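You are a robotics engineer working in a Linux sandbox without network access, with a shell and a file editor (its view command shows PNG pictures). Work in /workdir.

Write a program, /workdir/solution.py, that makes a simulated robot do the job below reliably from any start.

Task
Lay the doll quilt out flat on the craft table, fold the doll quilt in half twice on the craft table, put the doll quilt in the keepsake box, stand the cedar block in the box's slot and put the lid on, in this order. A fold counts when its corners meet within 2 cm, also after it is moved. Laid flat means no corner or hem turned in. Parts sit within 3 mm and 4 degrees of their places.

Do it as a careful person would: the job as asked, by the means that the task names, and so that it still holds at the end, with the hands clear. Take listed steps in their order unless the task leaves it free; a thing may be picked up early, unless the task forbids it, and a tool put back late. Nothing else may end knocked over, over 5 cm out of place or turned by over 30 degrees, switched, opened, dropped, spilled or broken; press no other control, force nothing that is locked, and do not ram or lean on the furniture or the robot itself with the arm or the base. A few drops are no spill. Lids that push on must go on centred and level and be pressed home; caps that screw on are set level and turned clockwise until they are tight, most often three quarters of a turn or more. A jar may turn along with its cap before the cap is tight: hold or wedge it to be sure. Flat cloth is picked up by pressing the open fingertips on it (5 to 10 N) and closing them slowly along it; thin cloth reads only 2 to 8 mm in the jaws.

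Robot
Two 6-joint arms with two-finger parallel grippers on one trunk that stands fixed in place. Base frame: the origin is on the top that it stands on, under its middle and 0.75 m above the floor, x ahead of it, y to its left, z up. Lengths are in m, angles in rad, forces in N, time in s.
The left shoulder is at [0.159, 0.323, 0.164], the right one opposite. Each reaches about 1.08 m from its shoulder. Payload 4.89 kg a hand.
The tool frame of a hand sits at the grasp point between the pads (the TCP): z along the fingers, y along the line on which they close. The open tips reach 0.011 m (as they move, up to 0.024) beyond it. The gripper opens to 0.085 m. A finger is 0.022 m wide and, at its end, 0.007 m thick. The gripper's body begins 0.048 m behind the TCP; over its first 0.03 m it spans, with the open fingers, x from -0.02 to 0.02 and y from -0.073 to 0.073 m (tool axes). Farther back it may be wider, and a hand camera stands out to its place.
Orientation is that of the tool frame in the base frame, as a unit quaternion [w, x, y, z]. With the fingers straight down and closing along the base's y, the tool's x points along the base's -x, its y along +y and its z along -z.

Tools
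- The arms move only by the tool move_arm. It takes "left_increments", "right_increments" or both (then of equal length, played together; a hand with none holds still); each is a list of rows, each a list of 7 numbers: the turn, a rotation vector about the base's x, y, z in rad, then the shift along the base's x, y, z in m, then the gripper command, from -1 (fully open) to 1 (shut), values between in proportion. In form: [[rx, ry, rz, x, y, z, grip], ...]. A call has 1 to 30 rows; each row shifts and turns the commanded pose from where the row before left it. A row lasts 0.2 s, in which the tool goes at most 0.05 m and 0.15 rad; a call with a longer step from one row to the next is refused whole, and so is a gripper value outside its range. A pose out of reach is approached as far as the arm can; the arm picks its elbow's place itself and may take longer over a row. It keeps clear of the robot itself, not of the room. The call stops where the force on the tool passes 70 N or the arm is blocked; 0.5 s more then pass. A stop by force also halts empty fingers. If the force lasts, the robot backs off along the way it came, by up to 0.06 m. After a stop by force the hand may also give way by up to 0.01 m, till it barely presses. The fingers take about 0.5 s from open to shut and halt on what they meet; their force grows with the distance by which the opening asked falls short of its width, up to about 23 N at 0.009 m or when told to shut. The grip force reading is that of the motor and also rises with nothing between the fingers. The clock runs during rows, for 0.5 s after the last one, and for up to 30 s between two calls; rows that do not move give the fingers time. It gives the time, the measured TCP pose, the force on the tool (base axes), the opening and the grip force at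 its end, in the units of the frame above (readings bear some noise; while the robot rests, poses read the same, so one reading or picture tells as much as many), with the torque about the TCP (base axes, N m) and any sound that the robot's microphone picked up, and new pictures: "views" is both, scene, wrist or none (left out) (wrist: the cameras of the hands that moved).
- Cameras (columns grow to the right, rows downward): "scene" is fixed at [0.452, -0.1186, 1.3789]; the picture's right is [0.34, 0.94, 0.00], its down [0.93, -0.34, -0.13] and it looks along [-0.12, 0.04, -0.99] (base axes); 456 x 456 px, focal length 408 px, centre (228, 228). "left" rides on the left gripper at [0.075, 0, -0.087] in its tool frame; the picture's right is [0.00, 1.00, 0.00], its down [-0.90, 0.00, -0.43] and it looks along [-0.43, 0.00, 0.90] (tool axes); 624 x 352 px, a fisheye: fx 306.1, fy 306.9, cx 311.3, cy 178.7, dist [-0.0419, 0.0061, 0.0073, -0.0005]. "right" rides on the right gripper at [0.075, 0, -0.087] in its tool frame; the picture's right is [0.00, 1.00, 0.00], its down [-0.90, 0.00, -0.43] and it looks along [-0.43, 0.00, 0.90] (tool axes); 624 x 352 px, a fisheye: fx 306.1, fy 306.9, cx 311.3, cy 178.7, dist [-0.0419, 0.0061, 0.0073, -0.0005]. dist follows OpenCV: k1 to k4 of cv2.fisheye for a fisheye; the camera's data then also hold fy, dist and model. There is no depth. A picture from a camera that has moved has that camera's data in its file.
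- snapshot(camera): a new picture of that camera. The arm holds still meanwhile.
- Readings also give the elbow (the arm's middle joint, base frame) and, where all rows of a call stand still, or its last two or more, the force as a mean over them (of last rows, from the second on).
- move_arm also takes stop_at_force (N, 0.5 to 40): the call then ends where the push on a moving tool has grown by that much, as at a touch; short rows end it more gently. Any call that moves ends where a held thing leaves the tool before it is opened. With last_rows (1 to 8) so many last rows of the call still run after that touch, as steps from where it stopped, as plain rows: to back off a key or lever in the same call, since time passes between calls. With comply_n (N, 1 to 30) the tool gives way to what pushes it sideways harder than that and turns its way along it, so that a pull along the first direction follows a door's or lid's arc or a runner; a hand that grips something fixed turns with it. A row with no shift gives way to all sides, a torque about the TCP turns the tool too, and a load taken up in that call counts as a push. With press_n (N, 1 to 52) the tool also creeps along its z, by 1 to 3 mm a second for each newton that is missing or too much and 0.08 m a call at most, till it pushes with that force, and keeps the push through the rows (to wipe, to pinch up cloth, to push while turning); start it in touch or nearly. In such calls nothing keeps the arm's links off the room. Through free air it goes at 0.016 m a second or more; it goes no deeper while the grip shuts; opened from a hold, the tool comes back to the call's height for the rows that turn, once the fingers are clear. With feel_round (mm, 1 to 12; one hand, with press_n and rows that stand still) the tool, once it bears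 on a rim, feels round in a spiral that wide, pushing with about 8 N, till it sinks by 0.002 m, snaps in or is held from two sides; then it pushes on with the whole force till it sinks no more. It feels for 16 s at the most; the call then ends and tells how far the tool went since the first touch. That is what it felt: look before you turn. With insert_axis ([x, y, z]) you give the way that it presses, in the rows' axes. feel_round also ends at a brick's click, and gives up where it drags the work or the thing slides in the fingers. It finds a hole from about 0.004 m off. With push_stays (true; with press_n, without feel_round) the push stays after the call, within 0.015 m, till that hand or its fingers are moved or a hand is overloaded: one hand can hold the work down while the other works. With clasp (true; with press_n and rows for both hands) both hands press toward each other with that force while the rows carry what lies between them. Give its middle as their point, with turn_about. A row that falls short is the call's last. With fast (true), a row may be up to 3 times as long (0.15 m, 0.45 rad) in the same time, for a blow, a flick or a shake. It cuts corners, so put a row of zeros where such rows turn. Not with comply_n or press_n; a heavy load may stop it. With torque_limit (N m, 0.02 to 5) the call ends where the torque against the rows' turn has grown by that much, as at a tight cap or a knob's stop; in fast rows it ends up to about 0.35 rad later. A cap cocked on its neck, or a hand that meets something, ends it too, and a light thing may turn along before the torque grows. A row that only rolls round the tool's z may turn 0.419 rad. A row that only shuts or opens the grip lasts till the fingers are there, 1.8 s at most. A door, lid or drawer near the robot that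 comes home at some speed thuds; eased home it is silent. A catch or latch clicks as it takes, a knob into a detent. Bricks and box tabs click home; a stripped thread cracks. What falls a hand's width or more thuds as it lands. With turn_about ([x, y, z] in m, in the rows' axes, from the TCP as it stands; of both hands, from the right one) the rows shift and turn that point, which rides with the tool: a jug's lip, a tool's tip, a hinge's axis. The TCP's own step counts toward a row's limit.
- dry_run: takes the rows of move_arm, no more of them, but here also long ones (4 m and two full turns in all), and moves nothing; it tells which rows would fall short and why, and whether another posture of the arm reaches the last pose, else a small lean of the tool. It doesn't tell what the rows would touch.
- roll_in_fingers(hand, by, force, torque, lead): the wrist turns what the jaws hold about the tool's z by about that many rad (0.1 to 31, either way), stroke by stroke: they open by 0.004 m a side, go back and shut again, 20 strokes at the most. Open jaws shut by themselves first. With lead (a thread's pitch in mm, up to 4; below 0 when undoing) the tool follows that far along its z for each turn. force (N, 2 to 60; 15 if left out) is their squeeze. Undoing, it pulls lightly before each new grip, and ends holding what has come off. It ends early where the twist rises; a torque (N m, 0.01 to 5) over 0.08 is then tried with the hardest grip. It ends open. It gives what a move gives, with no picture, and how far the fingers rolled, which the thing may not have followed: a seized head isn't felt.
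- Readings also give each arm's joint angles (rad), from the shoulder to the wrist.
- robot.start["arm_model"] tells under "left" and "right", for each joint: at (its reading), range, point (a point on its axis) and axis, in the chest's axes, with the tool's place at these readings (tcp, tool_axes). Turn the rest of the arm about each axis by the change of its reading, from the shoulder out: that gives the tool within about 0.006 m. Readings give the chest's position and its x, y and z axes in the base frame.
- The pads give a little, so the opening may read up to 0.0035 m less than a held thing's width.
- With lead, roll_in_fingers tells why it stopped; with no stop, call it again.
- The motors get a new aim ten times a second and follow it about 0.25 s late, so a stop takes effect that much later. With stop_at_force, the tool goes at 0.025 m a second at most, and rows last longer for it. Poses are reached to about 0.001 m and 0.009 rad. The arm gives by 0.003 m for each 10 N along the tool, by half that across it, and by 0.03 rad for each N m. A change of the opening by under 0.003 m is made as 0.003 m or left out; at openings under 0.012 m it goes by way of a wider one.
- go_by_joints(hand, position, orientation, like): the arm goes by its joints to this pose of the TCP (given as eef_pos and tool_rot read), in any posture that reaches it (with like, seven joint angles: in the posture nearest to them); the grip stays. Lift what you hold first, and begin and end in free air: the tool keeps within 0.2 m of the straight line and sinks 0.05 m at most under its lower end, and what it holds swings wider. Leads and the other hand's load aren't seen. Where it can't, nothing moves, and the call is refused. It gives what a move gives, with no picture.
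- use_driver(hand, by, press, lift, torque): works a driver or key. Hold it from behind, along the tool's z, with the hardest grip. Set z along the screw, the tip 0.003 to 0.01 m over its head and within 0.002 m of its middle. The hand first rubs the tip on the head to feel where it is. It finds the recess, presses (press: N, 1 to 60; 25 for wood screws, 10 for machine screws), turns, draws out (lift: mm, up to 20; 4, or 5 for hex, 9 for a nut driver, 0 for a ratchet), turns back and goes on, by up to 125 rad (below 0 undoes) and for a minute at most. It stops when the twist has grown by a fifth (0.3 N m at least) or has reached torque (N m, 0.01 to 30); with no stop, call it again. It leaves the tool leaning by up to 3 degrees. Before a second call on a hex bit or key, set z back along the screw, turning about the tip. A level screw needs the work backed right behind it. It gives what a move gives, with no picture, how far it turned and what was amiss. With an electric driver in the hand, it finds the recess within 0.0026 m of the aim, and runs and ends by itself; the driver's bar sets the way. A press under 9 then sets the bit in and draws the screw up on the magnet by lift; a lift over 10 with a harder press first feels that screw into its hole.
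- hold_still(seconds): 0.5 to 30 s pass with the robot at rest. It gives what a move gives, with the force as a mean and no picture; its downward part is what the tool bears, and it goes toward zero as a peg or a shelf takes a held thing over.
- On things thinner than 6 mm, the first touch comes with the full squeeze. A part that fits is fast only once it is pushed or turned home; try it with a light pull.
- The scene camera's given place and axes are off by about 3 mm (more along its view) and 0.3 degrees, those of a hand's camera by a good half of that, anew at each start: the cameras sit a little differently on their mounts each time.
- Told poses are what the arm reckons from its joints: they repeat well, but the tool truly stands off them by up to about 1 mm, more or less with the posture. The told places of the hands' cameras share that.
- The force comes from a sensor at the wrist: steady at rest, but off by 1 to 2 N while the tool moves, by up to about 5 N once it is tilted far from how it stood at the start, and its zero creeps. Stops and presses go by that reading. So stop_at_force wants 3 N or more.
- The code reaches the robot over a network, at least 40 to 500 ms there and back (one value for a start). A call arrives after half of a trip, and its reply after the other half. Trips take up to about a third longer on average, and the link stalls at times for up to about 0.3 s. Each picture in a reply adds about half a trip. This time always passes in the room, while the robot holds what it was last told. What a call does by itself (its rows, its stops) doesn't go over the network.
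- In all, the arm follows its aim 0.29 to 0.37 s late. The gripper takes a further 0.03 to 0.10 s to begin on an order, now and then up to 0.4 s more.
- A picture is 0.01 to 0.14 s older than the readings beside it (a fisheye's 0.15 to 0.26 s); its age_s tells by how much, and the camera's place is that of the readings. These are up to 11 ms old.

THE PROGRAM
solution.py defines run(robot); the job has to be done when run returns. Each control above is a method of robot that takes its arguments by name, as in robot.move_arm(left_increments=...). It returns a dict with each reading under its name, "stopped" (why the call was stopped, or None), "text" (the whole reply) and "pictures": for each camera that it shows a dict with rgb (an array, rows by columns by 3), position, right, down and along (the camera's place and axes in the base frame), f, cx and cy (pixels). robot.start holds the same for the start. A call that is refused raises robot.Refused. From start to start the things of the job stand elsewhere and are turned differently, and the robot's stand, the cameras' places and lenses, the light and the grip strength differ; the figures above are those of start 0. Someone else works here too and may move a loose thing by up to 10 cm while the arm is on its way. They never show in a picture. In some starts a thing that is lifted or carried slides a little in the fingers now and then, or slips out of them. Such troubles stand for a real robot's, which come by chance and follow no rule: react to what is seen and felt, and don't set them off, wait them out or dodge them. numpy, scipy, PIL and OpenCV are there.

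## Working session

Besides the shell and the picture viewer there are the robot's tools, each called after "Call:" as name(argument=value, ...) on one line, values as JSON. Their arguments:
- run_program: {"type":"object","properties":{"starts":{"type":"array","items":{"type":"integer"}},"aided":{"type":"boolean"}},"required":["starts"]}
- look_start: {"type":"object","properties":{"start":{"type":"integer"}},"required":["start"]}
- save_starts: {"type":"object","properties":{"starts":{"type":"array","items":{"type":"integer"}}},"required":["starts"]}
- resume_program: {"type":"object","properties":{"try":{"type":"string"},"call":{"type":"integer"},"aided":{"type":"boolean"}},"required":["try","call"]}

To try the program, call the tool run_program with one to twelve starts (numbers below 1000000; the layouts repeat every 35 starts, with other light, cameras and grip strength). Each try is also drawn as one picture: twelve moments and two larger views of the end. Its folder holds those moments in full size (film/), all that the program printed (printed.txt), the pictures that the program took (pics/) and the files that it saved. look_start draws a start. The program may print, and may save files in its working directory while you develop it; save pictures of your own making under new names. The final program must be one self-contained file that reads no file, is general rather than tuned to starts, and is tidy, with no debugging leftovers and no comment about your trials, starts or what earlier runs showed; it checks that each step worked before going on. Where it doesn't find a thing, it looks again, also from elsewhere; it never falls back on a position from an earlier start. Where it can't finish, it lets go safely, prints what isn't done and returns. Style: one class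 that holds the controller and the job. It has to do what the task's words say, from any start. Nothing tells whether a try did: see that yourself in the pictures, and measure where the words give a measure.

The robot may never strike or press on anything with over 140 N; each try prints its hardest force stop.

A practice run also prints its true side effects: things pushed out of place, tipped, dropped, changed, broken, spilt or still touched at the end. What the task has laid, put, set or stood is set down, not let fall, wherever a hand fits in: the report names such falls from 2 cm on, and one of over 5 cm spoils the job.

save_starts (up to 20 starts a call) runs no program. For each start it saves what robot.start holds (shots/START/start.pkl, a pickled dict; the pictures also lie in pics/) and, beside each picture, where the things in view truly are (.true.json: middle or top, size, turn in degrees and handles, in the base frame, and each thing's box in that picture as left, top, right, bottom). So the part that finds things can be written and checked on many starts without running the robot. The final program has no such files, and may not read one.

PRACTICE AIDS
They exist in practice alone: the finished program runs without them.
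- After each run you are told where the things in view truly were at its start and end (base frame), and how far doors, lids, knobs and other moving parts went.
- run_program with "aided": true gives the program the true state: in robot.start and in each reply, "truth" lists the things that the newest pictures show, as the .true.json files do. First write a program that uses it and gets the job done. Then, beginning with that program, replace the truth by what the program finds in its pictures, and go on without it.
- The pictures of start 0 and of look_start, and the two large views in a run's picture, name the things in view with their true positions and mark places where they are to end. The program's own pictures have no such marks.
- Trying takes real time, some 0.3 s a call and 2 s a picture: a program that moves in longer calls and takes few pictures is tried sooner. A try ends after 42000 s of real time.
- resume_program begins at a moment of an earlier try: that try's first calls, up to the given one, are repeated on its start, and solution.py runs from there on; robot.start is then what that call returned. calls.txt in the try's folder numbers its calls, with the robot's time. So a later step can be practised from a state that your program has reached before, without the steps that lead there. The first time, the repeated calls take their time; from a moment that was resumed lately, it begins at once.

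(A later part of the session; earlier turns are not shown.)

```bash
cd /workdir && cat src/50_quilt_steps.py
```

```text
    # ------------------------------------------------------------------ handling the quilt

    def has_cloth(self, hand, thickest=0.01):
        return self.jaw[hand] == 0 and 0.0017 < self.opening(hand) < thickest

    def pinch_edges(self, holds, width, thickness=0.003):
        """For each {hand: (point on an edge, outward bearing, spin)}, sweeps the edge up between the fingers.

        The inner finger presses the cloth down and stays; the outer one bears on the table and closes.
        """
        level, step_up = {hand: 0.035 for hand in holds}, {hand: thickness for hand in holds}

        def at(hand, opening):
            point, outward, spin = holds[hand]
            out = unit(outward)
            lean = out * np.degrees(np.arcsin(step_up[hand] / (opening + 0.007)))
            return self.tip_at(point - out * (width - 0.004), level[hand] + step_up[hand] / 2, spin, lean, opening, -out)

        def load(hand):
            force, torque = self.wrench(hand) - zero[hand]
            return force[2], np.array([-torque[1], torque[0]]) @ unit(holds[hand][1]) / max(force[2], 3)

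        self.move({hand: at(hand, width) for hand in holds}, jaw=width, wait=2)
        zero = {hand: self.wrench(hand) for hand in holds}
        for hand in holds:
            before = self.pose(hand)[2]
            self.touch(hand, 0.045)
            level[hand] += self.pose(hand)[2] - before
        for trial in range(7):
            loads = {hand: load(hand) for hand in holds}
            if trial and all(abs(force - 10) < 2.5 and abs(lever - 0.005) < 0.008 for force, lever in loads.values()):
                break
            steps = {}
            for hand, (force, lever) in loads.items():
                start = at(hand, width)
                level[hand] -= 0.0003 * (10 - force)
                step_up[hand] -= 0.02 * np.clip(lever - 0.005, -0.03, 0.03) * (trial > 0)
                steps[hand] = [(start, width)] + [(at(hand, width), width)] * 3
            self.play(steps)
        self.robot.note('  edge', {h: np.round([level[h] * 1000, step_up[h] * 1000, load(h)[0], load(h)[1] * 1000], 1).tolist() for h in holds})
        # The arm answers later than the fingers, so its rows lead theirs by one.
        openings = np.linspace(width, 0.013, round((width - 0.013) / 0.004) + 1)
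        self.play({hand: [(at(hand, ahead) + [0, 0, 1e-5 * i, 0, 0, 0], opening) for i, (ahead, opening)
                          in enumerate(zip([*openings, 0.013], [width, *openings]))] for hand in holds})
        steps = {}
        for hand in holds:
            start = self.pose(hand)
            eased = start + [*unit(holds[hand][1]) * -0.005, 0.0003 * (load(hand)[0] - 7), 0, 0, 0]
            steps[hand] = [(start, 0.013)] + [(eased, 0.013)] * 2 + [(eased + [0, 0, 1e-4, 0, 0, 0], 0)] * 3
        self.play(steps)
        self.try_move({hand: self.shifted(hand, z=0.004) * [1, 1, 1, 1, 0, 0] for hand in holds}, wait=1)
        self.robot.note('  pinched', {h: self.opening(h) for h in holds})

    def pinch_tops(self, poses):
        """At each {hand: pose}, presses both fingertips on the cloth and gathers its top layer between them."""
        self.travel({hand: [*pose[:2], 0.045, *pose[3:]] for hand, pose in poses.items()}, jaw=0.052)
        for hand in poses:
            self.touch(hand, 0.04)
            self.play({hand: [(self.pose(hand), width) for width in (*np.linspace(0.052, 0, 9), 0, 0)]}, press_n=7)
            self.try_move({hand: self.shifted(hand, z=0.004)})
        self.robot.note('  top pinched', {h: self.opening(h) for h in poses})
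        if not all(map(self.has_cloth, poses)):
            raise RuntimeError("the cloth did not stay in the fingers")

    def take_hem(self, holds):
        """Takes the hem at these points, each hand trying again till it has a good hold."""
        for width in (0.04, 0.044, 0.04, 0.048):
            missing = {hand: hold for hand, hold in holds.items() if not self.has_cloth(hand)}
            if not missing:
                return
            if any(self.jaw[hand] == 0 for hand in missing):
                self.grip(missing, width, rows=2)
            self.travel({hand: [*point, 0.11, spin, 0, 0] for hand, (point, _, spin) in missing.items()},
                        height=0.11 if len(missing) < len(holds) else 0.16, jaw=width)
            for hand, (point, outward, spin) in missing.items():
                self.robot.tag = 'close'
                point, outward = self.confirm_hem(hand, point, outward)
                missing[hand] = point, outward, self.spin_for(hand, point, spin + wrap(outward - spin - 90, 180))
            self.pinch_edges(missing, width)
        if not all(map(self.has_cloth, holds)):
            raise RuntimeError("the hem did not stay in the fingers")

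    def abreast(self, hands, middle, z, spread, across=90, lean=0):
        """Poses side by side, the left hand at the bearing `across` from the right, cameras outward."""
        poses = {}
        for hand in hands:
            point = middle + SIDE[hand] * spread / 2 * unit(across)
            spin = np.clip(across - 180 * (hand == "left"), *self.heading(hand, point) + np.array([-165, 165]))
            poses[hand] = np.array([*point, z, spin, lean, 0])
        return poses

    def move_through(self, stations, **options):
        self.move({hand: [station[hand] for station in stations] for hand in stations[0]}, **options)

    def stretch(self, widest):
        """Draws the left hand away from the right till the cloth between them is taut; gives their distance."""
        offset = (self.pose("left") - self.pose("right"))[:2]
        away = unit(bearing(offset)) * max(widest - length(offset), 0.001)
        self.try_move({"left": self.shifted("left", *away)}, stop_at_force=3)
        return length((self.pose("left") - self.pose("right"))[:2])

    def slip_off(self, ways, width=OPEN):
        """Opens a little and sweeps on in each {hand: direction}, which also wipes the held edge flat."""
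        self.play({hand: [(self.pose(hand), self.opening(hand) + 0.017)] * 3 for hand in ways})
        self.try_move({hand: self.shifted(hand, *0.03 * way, 0.017) for hand, way in ways.items()}, speed=0.07)
        self.grip(ways, width, rows=3)
        self.try_move({hand: self.shifted(hand, z=0.1) for hand in ways})

    def spread_out(self, hands, toward):
        """Lifts the quilt till it hangs, and draws it out over the table along x."""
        spread = 0.12
        self.move({hand: self.shifted(hand, z=0.03) for hand in hands}, speed=0.1)
        if len(hands) == 2:
            offset = (self.pose("left") - self.pose("right"))[:2]
            middle, spread = (self.pose("left") + self.pose("right"))[:2] / 2, length(offset)
            across = 90 + wrap(bearing(offset) - 90)
            goal = np.array([WORK[0] - 0.08 * toward, WORK[1] + (spread - 0.33) / 4])
            self.move_through([self.abreast(hands, middle + (goal - middle) * t, 0.06 + 0.12 * t, spread,
                                            across + (90 - across) * t) for t in np.linspace(0.2, 1, 5)], speed=0.12)
            spread = self.stretch(QUILT - 0.01)
        self.robot.note('  spread', spread)
        start, end = WORK + np.array([(0.21, 0), (-0.205, 0)] if toward < 0 else [(-0.245, -0.03), (0.17, 0)])
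        stations = [self.abreast(hands, start + (end - start) * t, z, spread) for t, z in (
            (0.22, 0.38), (0, 0.42), (0.01, 0.385), (0.145, 0.345), (0.385, 0.27), (0.72, 0.13), (0.93, 0.04), (1, 0.031))]
        if toward < 0 and spread > 0.25:
            # Drawn up over the table's edge, the free hem has its tucked corners combed out.
            stations[1:5] = [self.abreast(hands, (x, WORK[1]), z, spread, lean=lean) for x, z, lean in (
                (self.edge + 0.035, 0.41, -15), (self.edge + 0.035, 0.3, -15), (0.6, 0.27, 0), (0.48, 0.22, 0))]
        self.move_through(stations, speed=0.12)
        self.slip_off(dict.fromkeys(hands, np.array([toward, 0])))

    def drag(self, start, end, spread, *across):
        """Presses two fingertips on the quilt, on either side of the start, and slides it to the end."""
        self.travel(self.abreast(HANDS, start, 0.045, spread, across[0]), jaw=0)
        for _ in range(4):
            for hand in HANDS:
                self.touch(hand, 0.03)
            self.play({hand: [(self.pose(hand), 0)] * 3 for hand in HANDS}, press_n=5)
            goals = {hand: self.abreast(HANDS, end, self.pose(hand)[2], spread, across[-1])[hand] for hand in HANDS}
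            arrived = self.try_move(goals, speed=0.05, press_n=5)
            self.robot.note('  dragged', arrived, {h: self.wrench(h)[0] for h in HANDS})
            self.move({hand: self.shifted(hand, z=0.05 if arrived else 0.01) for hand in HANDS})
            if arrived:
                return
        raise RuntimeError("the quilt could not be slid along the table")

    def smooth(self, toward):
        """Draws an open quilt back by the hem that was laid first, which unrolls the hem that was held."""
        view = self.survey()
        self.robot.note('laid', self.robot.n, self.state['clock'], self.robot.quilt(), 'corners', len(view.corners), 'open %.2f' % view.openness, 'toward', toward)
        if view.openness < 0.75 or len(view.hem) < 80:
            return False
        corners = self.frame(view.hem, -0.015)
        first, second = corners[np.argsort(toward * corners[:, 0])[:2]]
        start, across, spread = (first + second) / 2, bearing(first - second) % 180, QUILT - 0.11
        tips = start + spread / 2 * unit(across + np.array([0, 180]))
        if (abs(length(first - second) + 0.025 - QUILT) > 0.02 or gap(self.box, tips).min() < 0.035
                or length(view.hem - tips[:, None]).min(1).max() > 0.02):
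            return False
        way = unit(across + 90 * toward) * np.clip(0.208 - abs(start[0] - 0.44), 0.02, 0.06)
        self.drag(start, start + way, spread, across)
        self.park("right")
        return True

    def stroke_tip(self, corner, outward):
        """Strokes down the tip of a corner that stands up."""
        hand, other = HANDS if corner[1] > WORK[1] else HANDS[::-1]
        self.park(other)
        self.travel(self.abreast([hand], corner - 0.05 * outward, 0.03, 0), jaw=0)
        self.try_move(self.abreast([hand], corner - 0.008 * outward, 0.03, 0), speed=0.04)
        self.touch(hand, 0.01)
        self.park(hand)

    def finish_flat(self):
        """The corners of the quilt's field, if no hem or corner is turned in once raised tips are stroked down."""
        field, blunt = self.flat_field(self.survey())
        self.robot.note('smoothed', self.robot.n, self.state['clock'], self.robot.quilt(), np.round(blunt * 1000))
        if 0.009 < blunt.max() < 0.023:
            for corner in field[blunt > 0.009]:
                outward = unit(bearing(corner - field.mean(0)))
                self.stroke_tip(corner + BORDER * 2 ** 0.5 * outward, outward)
            field, blunt = self.flat_field(self.survey())
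            self.robot.note('stroked', self.robot.n, self.state['clock'], self.robot.quilt(), np.round(blunt * 1000))
        return field if blunt.max() < 0.0125 else None

    def flatten(self, tangled):
        """Spreads the quilt out till it lies flat, and gives the corners of its field."""
        for attempt in range(12):
            self.robot.tag = 'survey'
            view = self.survey()
            holds, toward = self.choose_holds(view, 0.003 * min(attempt, 6))
            self.robot.keep((holds, toward))
            # A pinch of the top layer alone parts layers that a hold on the hem would keep together.
            tangled = (tangled or attempt == 7) and view.openness < 0.6
            pinch = self.choose_pinch(view) if tangled or not holds else None
            hands = list(pinch or holds)
            try:
                self.park(*(hand for hand in HANDS if hand not in hands))
                if pinch:
                    self.pinch_tops(pinch)
                else:
                    self.take_hem(holds)
                self.spread_out(hands, toward)
                self.park("right")
                self.robot.tag = 'survey'
                field = self.finish_flat() if self.smooth(toward) else None
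                if field is not None:
                    return field
                tangled = False
            except RuntimeError as error:
                print("Spreading the quilt again:", error)
                self.let_go()
                self.succeeds(self.put_box_aside)
                tangled = True
        raise RuntimeError("the quilt could not be laid flat")

    def fold_once(self, field):
        """Lifts the quilt by the middles of two hems, so that its halves hang together, and lays them down.

        The cloth has a grain, so the crease always runs the same way across its pattern.
        """
        field = self.measure_field(field)
        crease = field[:2].mean(0) - field[2:].mean(0)
        across, spread = 135 + wrap(bearing(crease) - 135, 180), length(crease) + 2 * (BORDER - 0.02)
        self.robot.note('  across', across, self.dev_red)
        self.pinch_tops(self.abreast(HANDS, field.mean(0), 0, spread, across))
        self.move({hand: self.shifted(hand, z=0.03) for hand in HANDS}, speed=0.1)
        spread = self.stretch(QUILT - 0.02)
        middle = (self.pose("left") + self.pose("right"))[:2] / 2
        goal = FOLDED + [0, 0.2]
        self.robot.note('  spread', spread)
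        self.move_through([self.abreast(HANDS, middle + (goal - middle) * t, 0.27, spread, across + (180 - across) * t)
                           for t in np.linspace(0, 1, 7)], speed=0.12, wait=2)
        self.dev_snap('hang1')
        # The hems land at a grazing angle, so that no corner is tucked under.
        self.move_through([self.abreast(HANDS, goal - [0, along], z, spread, 180) for along, z in (
            (0, 0.197), (0.11, 0.182), (0.16, 0.167), (0.21, 0.134), (0.25, 0.084), (0.28, 0.031))], speed=0.12)
        # The far end of the crease is left standing, for the right hand to take again.
        self.slip_off({"left": unit(-90), "right": 0.25 * unit(-90)})

    def take_end(self, outline):
        """Takes both layers of the half-folded quilt's far end; gives the left hand's point and the hands' distance.

        The right hand pinches the crease beside that end and raises it. The left one puts a
        finger under the raised end and runs it along to the hems.
        """
        _, crease, hems, _ = outline
        across = bearing(hems - crease)
        ahead, aside = unit(across - 90), unit(across)
        pinch = crease - 0.022 * ahead
        self.travel({"left": [*(hems + 0.1 * aside), 0.15, across - 180, 0, 0],
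                     "right": [*pinch, 0.1, across - 90, 0, 0]}, jaw=0.034)
        self.pinch_edges({"right": (pinch, across + 180, across - 90)}, 0.034)
        if not self.has_cloth("right"):
            raise RuntimeError("the crease did not stay in the fingers")
        self.move({"right": [self.tip_at(pinch + 0.025 * aside + inward * unit(across + 27), z, across - 90, -lean * aside)
                             for inward, z, lean in ((0.008, 0.04, 15), (0.025, 0.085, 35))]}, speed=0.1)
        self.move({"left": [*hems, 0.12, across - 180, 0, 0]}, jaw=0.07)
        seen = self.sight_corner(hems, across + 180)
        self.robot.note('  far corner', hems, seen, across)
        self.dev_snap('raised')

        def under(point, z, opening=0.07):
            return self.tip_at(point, z, across - 180, 48 * ahead, opening, ahead)

        entry, hold = crease + 0.086 * aside, seen - 0.005 * aside - 0.038 * ahead
        self.move({"left": [under(hems + 0.03 * ahead, 0.07), under(entry + 0.03 * ahead, 0.03),
                            under(entry + 0.015 * ahead, 0.0065)]})
        entry -= 0.038 * ahead
        # Jaws that stay wide have shut on a curled corner.
        for _ in range(3):
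            self.move({"left": [under(entry, 0.0065), under(0.7 * entry + 0.3 * hold, 0.016), under(hold, 0.016)]},
                      speed=0.05)
            self.shut_onto(lambda opening: {"left": under(hold, 0.016, opening)}, 0.07)
            self.dev_snap('shut')
            if self.has_cloth("left", 0.007):
                return hold, np.hypot((hold - pinch) @ aside - 0.047, 0.069) - 0.01
            self.play({"left": [(under(hold, 0.016, opening), opening) for opening in np.linspace(0, 0.07, 7)]})
        raise RuntimeError("a corner of the quilt is curled in the fingers")

    def shut_onto(self, poses, width):
        """Shuts the fingers onto the one that lies under the cloth; poses(opening) keeps that one still."""
        openings = [*np.linspace(width, 0.012, 6), 0.003, 0, 0, 0, 0]
        self.play({hand: [(poses(ahead)[hand], opening) for ahead, opening in zip(openings, [width, *openings])]
                   for hand in poses(0)})
        if not all(self.has_cloth(hand, 0.016) for hand in poses(0)):
            raise RuntimeError("the quilt's end is not in the fingers")

    def fold_twice(self, outline):
        """Carries the far end of the half-folded quilt over onto its near end."""
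        start, spread = self.take_end(outline)
        across = bearing(outline[3] - outline[0])
        ahead, aside = unit(across - 90), unit(across)
        inset = 0.011 + (outline[2] - start) @ unit(bearing(outline[2] - outline[1]))

        def station(t, corner):
            point = start + (corner - inset * aside + 0.032 * ahead - start) * t
            z = 0.016 + 0.2 * min(t, 1 - t)
            return {"left": self.tip_at(point, z, across - 180, (48 - 73 * t) * ahead),
                    "right": self.tip_at(point - spread * aside, z + 0.002, across - 90 + 180 * t,
                                         -(35 + 15 * np.sin(np.pi * t)) * aside)}

        corner = outline[3]
        self.move({"right": station(0, corner)["right"]}, speed=0.1)
        self.move_through([station(t, corner) for t in np.linspace(0.125, 0.75, 6)], speed=0.1)
        self.dev_snap('apex')
        corner = self.sight_corner(corner, across - 90)
        self.robot.note('  corner', corner)
        self.move_through([station(t, corner) for t in (0.875, 1)], speed=0.1)
        self.dev_snap('down')
        self.slip_off({"left": -ahead, "right": -aside}, 0.04)
        self.dev_snap('off')

    def feel_edge(self):
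        """The x of the table's far edge."""
        self.travel({"left": self.tip_at((0.8, 0.1), 0.015, 0)}, jaw=0)
        if self.touch("left", 0.027) or self.try_move({"left": self.shifted("left", x=-0.2)}, stop_at_force=3):
            raise RuntimeError("the table's edge was not found")
        edge = self.pose("left")[0] - 0.0155
        self.robot.note('  table edge', edge, self.wrench('left')[0])
        self.move({"left": [self.shifted("left", x=0.01), self.shifted("left", x=0.01, z=0.1)]})
        return edge

    def crease_hold(self, middle, z, lean, across=90, width=0.0):
        """Poses with the farther fingertips on either side of the middle; hands that lean ahead also lean apart."""
        ahead, aside = unit(across - 90), unit(across)
        return {hand: self.tip_at(middle + side * GRIP_SPREAD / 2 * aside, z, across - 90 - side * (90 - 0.2 * lean),
                                  lean * (ahead + 0.6 * side * aside), width, ahead) for hand, side in SIDE.items()}

    def take_crease(self, outline):
        """Slides the folded quilt's crease over the table's edge and takes all layers there by their faces."""
        across = bearing(outline[2] - outline[1])
        edge = np.array([self.edge, FOLDED[1]])
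        self.drag(outline[1:3].mean(0) - 0.055 * unit(across - 90), edge + [OVERHANG - 0.055, 0], GRIP_SPREAD, across, 90)
        self.dev_snap('dragged')
        self.move(self.crease_hold(edge + [OVERHANG + 0.008, 0], 0.04, 38, width=OPEN), jaw=OPEN)
        self.move_through([self.crease_hold(edge + [x, 0], z, 38, width=OPEN) for x, z in (
            (OVERHANG + 0.008, -0.01), (0.028, -0.03), (0.008, -0.03), (0.005, 0.008))], speed=0.06)
        self.dev_snap('up')
        hold = edge + [0.005, 0]
        self.shut_onto(lambda opening: self.crease_hold(hold, 0.008, 38, width=opening), OPEN)
        # A round crease can prop the left jaws open, and the inner layers would slide out: it is rolled flat.
        for _ in range(5):
            width = self.opening("left")
            if width < 0.009:
                break
            self.robot.note('  propped', self.opening("left"), self.opening("right"))
            for lean, opening, jaw in ((18, width, width + 0.007), (46, width + 0.007, 0)):
                self.move({"left": self.crease_hold(hold, 0.008, lean, width=opening)["left"]}, speed=0.03, wait=1)
                self.grip(["left"], jaw)
        self.dev_snap('shut')
        return edge

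    def box_quilt(self, outline):
        """Lifts the folded quilt by its crease and draws it over the box's near rim onto the floor."""
        edge = self.take_crease(outline)
        self.move_through([self.crease_hold(edge - [back, 0], z, lean) for back, z, lean in (
            (0.01, 0.06, 25), (0.055, 0.13, 10), (0.125, 0.19, 0), (0.145, 0.26, 0))], speed=0.1)
        self.dev_snap('hang')
        across = 90 + wrap(self.box[2], 180)
        ahead, goal = unit(across - 90), placed(self.box, (0, -0.019))
        self.move(self.crease_hold(goal - 0.17 * ahead, 0.26, 0, across), speed=0.1, wait=4)
        self.dev_snap('before')
        self.move_through([self.crease_hold(goal + along * ahead, z, 0, across) for along, z in (
            (-0.17, 0.17), (-0.1, 0.16), (-0.035, 0.135), (-0.015, 0.105), (0.058, 0.024))], speed=0.08)
        self.dev_snap('down')
        self.slip_off(dict.fromkeys(HANDS, ahead), 0.03)
        self.dev_snap('off')

    def dev_fold(self, folds, outline, fitted, excess, bare, whole, tip):
        R = self.robot
        if 'doll quilt' not in R.truth: return R.note('FOLD', R.tag, R.n, excess * 1000, round(bare * 1000), whole)
        c = np.array(R.truth['doll quilt']['own_corners'])
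        d = c[np.argsort(c[:, 0])]
        t = length(d[::2] - d[1::2]).max() if folds == 1 else length(c[:, None] - c).max()
        c = c[np.argsort(c[:, 2])]
        R.note('FOLD', R.tag, R.n, self.state['clock'], 'true', round(t * 1000), 'excess', np.round(excess * 1000), 'bare', round(bare * 1000), 'whole %.2f' % whole, 'tip', round(tip * 1000), 'corners', np.round((c - c[0] * [1, 1, 0] * (folds - 1)) * 1000).astype(int).tolist())

    def dev_snap(self, tag):
        R = self.robot
        if 'doll quilt' not in R.truth: return
        old, R.tag = R.tag, tag
        R.snapshot(camera='left')
        if tag in ('shut', 'down', 'off'): R.snapshot(camera='right')
        c = np.array(R.truth['doll quilt']['own_corners'])
        tips = [self.pose(h)[:3] + attitude(*self.pose(h)[3:])[:, 2] * self.overhang(self.opening(h)) for h in HANDS]
        R.note('   ', tag, R.n, 'tips', *np.round(np.array(tips) * 1000).astype(int).tolist(), 'w', *[self.opening(h) for h in HANDS], 'f', *[self.wrench(h)[0] for h in HANDS], 'corners', *np.round(c * 1000).astype(int).tolist())
        R.tag = old
```

```bash
cd /workdir && cat src/10_head.py src/20_motion.py src/30_cameras.py
```

```text
"""Flatten the doll quilt, fold it twice, box it, stand the cedar block in the slot, put the lid on.

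Lengths are in metres and angles in degrees, in the base frame. The pose of a hand is
[x, y, z, spin, lean_x, lean_y]: the fingers point down and close across the bearing `spin`,
and the hand's body then leans toward the vector `lean` by that vector's length.
The place of a thing is [x, y, yaw].
"""
from types import SimpleNamespace

import cv2
import numpy as np
from scipy.ndimage import binary_fill_holes, distance_transform_edt, map_coordinates
from scipy.optimize import least_squares
from scipy.sparse.csgraph import shortest_path
from scipy.spatial.transform import Rotation

HANDS = ("left", "right")
SIDE = {"left": 1, "right": -1}
ARM_BASE = np.array([0.06, 0.42])            # the left arm's; the right one's is mirrored
CAMERA_MOUNT = np.array([0.075, 0.0, -0.087])
OPEN = 0.085

QUILT = 0.37                                 # side of the square quilt
BORDER = 0.025                               # width of its blue border with the red binding
CORNER_HOLD = 0.022                          # how far from a corner the hem is taken
GRIP_SPREAD = 0.14                           # between the hands on the folded quilt
OVERHANG = 0.035                             # how far its end is slid over the table's edge
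BOX_HALF = np.array([0.133, 0.153])          # half sides of the box and of its lid
RIM_Z = 0.064
FLOOR_Z = 0.006
LID_Z = 0.014                                # top face of the lid while it lies on the table
LID_RISE = 0.056                             # from there to its seat on the box
KNOB = 0.031                                 # height of the knob
SLOT_OFFSET = 0.1215                         # from the box's middle, along its long side
SLOT_Z = 0.024
BLOCK = np.array([0.05, 0.018, 0.044])

# How the table is shared out while the quilt is worked on.
WORK = np.array([0.455, 0.05])
FOLDED = np.array([0.44, 0.025])
BOX_ASIDE = np.array([0.52, -0.315, 0.0])
LID_ASIDE = np.array([0.33, 0.55])
HANDOVER = np.array([0.46, 0.08])


def unit(angle):
    return np.stack([np.cos(np.radians(angle)), np.sin(np.radians(angle))], -1)


def bearing(vector):
    return np.degrees(np.arctan2(vector[..., 1], vector[..., 0]))


def wrap(angle, period=360.0):
    return (angle + period / 2) % period - period / 2


def length(vector):
    return np.linalg.norm(vector, axis=-1)


def placed(place, points):
    """Points given in a thing's own axes, in the base frame."""
    return place[:2] + np.asarray(points) @ np.array([unit(place[2]), unit(place[2] + 90)])


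def gap(place, points):
    """How far points lie outside the outline of the box or the lid at this place."""
    offset = np.asarray(points)[..., :2] - place[:2]
    return np.max(np.abs(placed(np.array([0, 0, -place[2]]), offset)) - BOX_HALF, -1)


def attitude(spin, lean_x=0.0, lean_y=0.0):
    """The tool's axes as the columns of a matrix."""
    lean = Rotation.from_rotvec([-lean_y, lean_x, 0.0], degrees=True)
    return (lean * Rotation.from_euler("ZY", [spin, 180], degrees=True)).as_matrix()


class Job:
    """The controller and the job. A step that fails its check raises RuntimeError."""

    def __init__(self, robot):
        self.robot = robot
        self.state = robot.hold_still(seconds=0.5)
        self.jaw = {hand: OPEN for hand in HANDS}
        self.tint = {}
        self.random = np.random.default_rng(0)
        self.box = np.array([0.48, -0.25])       # where to look first; yaws are added once they are seen
        self.lid = np.array([0.42, 0.4])
        self.home = self.edge = None
        self.folded = False
    # ------------------------------------------------------------------ motion

    def pose(self, hand):
        w, x, y, z = self.state[hand + "_tool_rot"]
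        axes = Rotation.from_quat([x, y, z, w]).as_matrix()
        lean = unit(bearing(-axes[:2, 2])) * np.degrees(np.arccos(np.clip(-axes[2, 2], -1, 1)))
        spin = bearing((attitude(0, *lean).T @ axes)[:2, 0] * [1, -1])
        joints = np.degrees(self.state[hand + "_joint angles"])
        wound = SIDE[hand] * (joints[6] - joints[0])
        return np.array([*self.state[hand + "_eef_pos"], wound + wrap(spin - wound), *lean])

    def opening(self, hand):
        return self.state[hand + "_opening"]

    @staticmethod
    def heading(hand, point):
        """The spin at which the wrist is in the middle of its range over this point."""
        offset = np.asarray(point)[..., :2] - ARM_BASE * [1, SIDE[hand]]
        return bearing(offset) + SIDE[hand] * np.degrees(np.arcsin(0.133 / np.maximum(length(offset), 0.2)))

    def spin_for(self, hand, point, spin, period=360.0):
        middle = self.heading(hand, point)
        return middle + np.clip(wrap(spin - middle, period), -165, 165)

    @staticmethod
    def overhang(width):
        """How far the fingertips reach beyond the tool point at this opening."""
        return np.sqrt(0.057 ** 2 - (width / 2 - 0.006) ** 2) - 0.033

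    def tip_at(self, point, z, spin, lean=(0, 0), width=0.0, finger=None):
        """The pose with the fingertips, or the one on the side `finger`, at this point."""
        axes = attitude(spin, *lean)
        position = np.array([*point, z]) - axes[:, 2] * self.overhang(width)
        if finger is not None:
            position -= np.sign(axes[:2, 1] @ finger) * axes[:, 1] * width / 2
        return np.array([*position, spin, *lean])

    @staticmethod
    def row(start, end, width):
        turn = Rotation.from_matrix(attitude(*end[3:]) @ attitude(*start[3:]).T).as_rotvec()
        grip = float(np.clip(1 - 2 * width / OPEN, -1, 1))
        return [*turn.tolist(), *(end - start)[:3].tolist(), grip]

    def play(self, steps, **options):
        """Runs, for each hand, a list of (pose, opening) that begins where the hand is aimed.

        Tells whether all rows ran.
        """
        rows = {hand: [self.row(a[0], *b) for a, b in zip(s, s[1:])] for hand, s in steps.items()}
        for hand, s in steps.items():
            self.jaw[hand] = s[-1][1]
        for first in range(0, len(next(iter(rows.values()))), 30):
            part = {hand + "_increments": r[first:first + 30] for hand, r in rows.items()}
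            self.state = self.robot.move_arm(**part, **options)
            if self.state["stopped"]:
                return False
        return True

    def try_move(self, paths, speed=0.2, jaw=None, wait=0, **options):
        """Takes the hands in step through their poses and tells whether they got there."""
        paths = {hand: np.vstack([self.pose(hand), path]) for hand, path in paths.items()}
        stations = np.array(list(paths.values()))
        legs = np.diff(stations, axis=1)
        turn = np.abs(legs[..., 3]) + length(legs[..., 4:])
        landing = -legs[..., 2] * (stations[:, 1:, 2] < 0.1)
        counts = np.ceil(np.max([length(legs[..., :3]) / (0.2 * speed), turn / 8, landing / 0.024], (0, 1)) + 1e-6)
        steps = {}
        for hand, path in paths.items():
            poses = [path[0]]
            for start, end, count in zip(path, path[1:], counts):
                poses += list(np.linspace(start, end, int(count) + 1)[1:])
            width = self.jaw[hand] if jaw is None else jaw
            steps[hand] = [(pose, width) for pose in poses + poses[-1:] * wait]
        return self.play(steps, **options) and all(
            length(self.pose(hand)[:3] - path[-1, :3]) < 0.012 for hand, path in paths.items())

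    def move(self, paths, **options):
        if not self.try_move(paths, **options):
            raise RuntimeError(self.state["stopped"] or "a hand did not reach its pose")

    def shifted(self, hand, x=0.0, y=0.0, z=0.0):
        return self.pose(hand) + [x, y, z, 0, 0, 0]

    def travel(self, goals, height=0.16, **options):
        """Goes up, over and down to the goals."""
        paths = {}
        for hand, goal in goals.items():
            start, goal = self.pose(hand), np.asarray(goal, float)
            paths[hand] = [np.maximum(pose, [-1, -1, height, -999, -99, -99]) for pose in (start, goal)] + [goal]
        self.move(paths, **options)

    def park(self, *hands):
        goals = {hand: np.array([0.45, 0.56 * SIDE[hand], 0.3, 0, 0, 0]) for hand in hands}
        goals = {hand: goal for hand, goal in goals.items() if length((goal - self.pose(hand))[:3]) > 0.01}
        if goals:
            self.travel(goals, height=0.2)

    def grip(self, hands, width, rows=4):
        self.play({hand: [(self.pose(hand), width)] * (rows + 1) for hand in hands})

    def touch(self, hand, depth, force=4.0):
        """Lowers the hand till it meets something, and tells whether it did."""
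        self.try_move({hand: self.shifted(hand, z=-depth)}, stop_at_force=force)
        return bool(self.state["stopped"])

    def wrench(self, hand):
        return np.array([self.state[hand + "_wrist_force"], self.state[hand + "_torque"]])
    # ------------------------------------------------------------------ cameras

    @staticmethod
    def project(picture, points):
        offset = points - picture["position"]
        x, y, z = (offset @ picture[axis] for axis in ("right", "down", "along"))
        radius = np.hypot(x, y) + 1e-12
        angle = np.minimum(np.arctan2(radius, z), 1.5)
        scale = angle * np.polyval([*picture["dist"][::-1], 1], angle ** 2) / radius
        return np.stack([picture["cx"] + picture["f"] * x * scale,
                         picture["cy"] + picture["fy"] * y * scale], -1) - 0.5

    def sample(self, picture, points, z):
        """(redness, blueness, brightness) against the table's at points of a level plane; 0 if unseen."""
        points = np.concatenate([points, np.full(points.shape[:-1] + (1,), z)], -1)
        pixels = self.project(picture, points).astype(np.float32).reshape(len(points), -1, 2)
        return cv2.remap(picture["colour"], pixels, None, cv2.INTER_LINEAR).reshape(points.shape)

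    @staticmethod
    def grid(centre, half, step):
        offsets = [np.arange(-h, h + step / 2, step) for h in np.broadcast_to(half, 2)]
        return np.asarray(centre[:2]) + np.stack(np.meshgrid(*offsets, indexing="ij"), -1)

    def develop(self, hand, picture):
        """Adds to a picture its colours as log ratios, with the camera's tint of the table taken off."""
        for key in ("position", "right", "down", "along"):
            picture[key] = np.asarray(picture[key], float)
        log = np.log(cv2.GaussianBlur(picture["rgb"].astype(np.float32), (0, 0), 0.6) + 8)
        red, green, blue = np.moveaxis(log, -1, 0)
        picture["colour"] = np.dstack([red - green, blue - green, green])
        if hand not in self.tint:
            seen = self.sample(picture, self.grid((0.38, 0.08), (0.28, 0.52), 0.005), 0).reshape(-1, 3)
            glare = seen[:, 0] + seen[:, 2] > np.log(254)
            seen = seen[(seen[:, 0] < 0.27) & (seen[:, 1] < 0) & (seen[:, 2] > 4.2) & ~glare]
            commonest = max(seen[:, 0], key=lambda redness: np.sum(np.abs(seen[:, 0] - redness) < 0.015))
            self.tint[hand] = np.median(seen[np.abs(seen[:, 0] - commonest) < 0.035], 0)
        picture["colour"] -= self.tint[hand]
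        picture["white"] = [0, 0, np.log(255 + 8)] - self.tint[hand]
        return picture

    def snap(self, hand):
        self.state = self.robot.hold_still(seconds=0.5)
        return self.develop(hand, dict(self.robot.snapshot(camera=hand)["pictures"][hand]))

    def look(self, hand, spot, height, spin=None):
        """A picture from straight above the spot, which then lies clear of the open fingers."""
        spin = self.spin_for(hand, spot, self.heading(hand, spot) + 90 * SIDE[hand] if spin is None else spin)
        lean = 13 * unit(spin)
        position = np.array([*spot[:2], height]) - attitude(spin, *lean) @ CAMERA_MOUNT
        self.travel({hand: [*position, spin, *lean]}, height=min(0.2, position[2]), jaw=OPEN)
        return self.snap(hand)

    @staticmethod
    def wood(colour):
        red, blue = colour[..., 0], colour[..., 1]
        return np.clip(np.minimum(red + blue, 3 * red) / 0.2, 0, 1)
```

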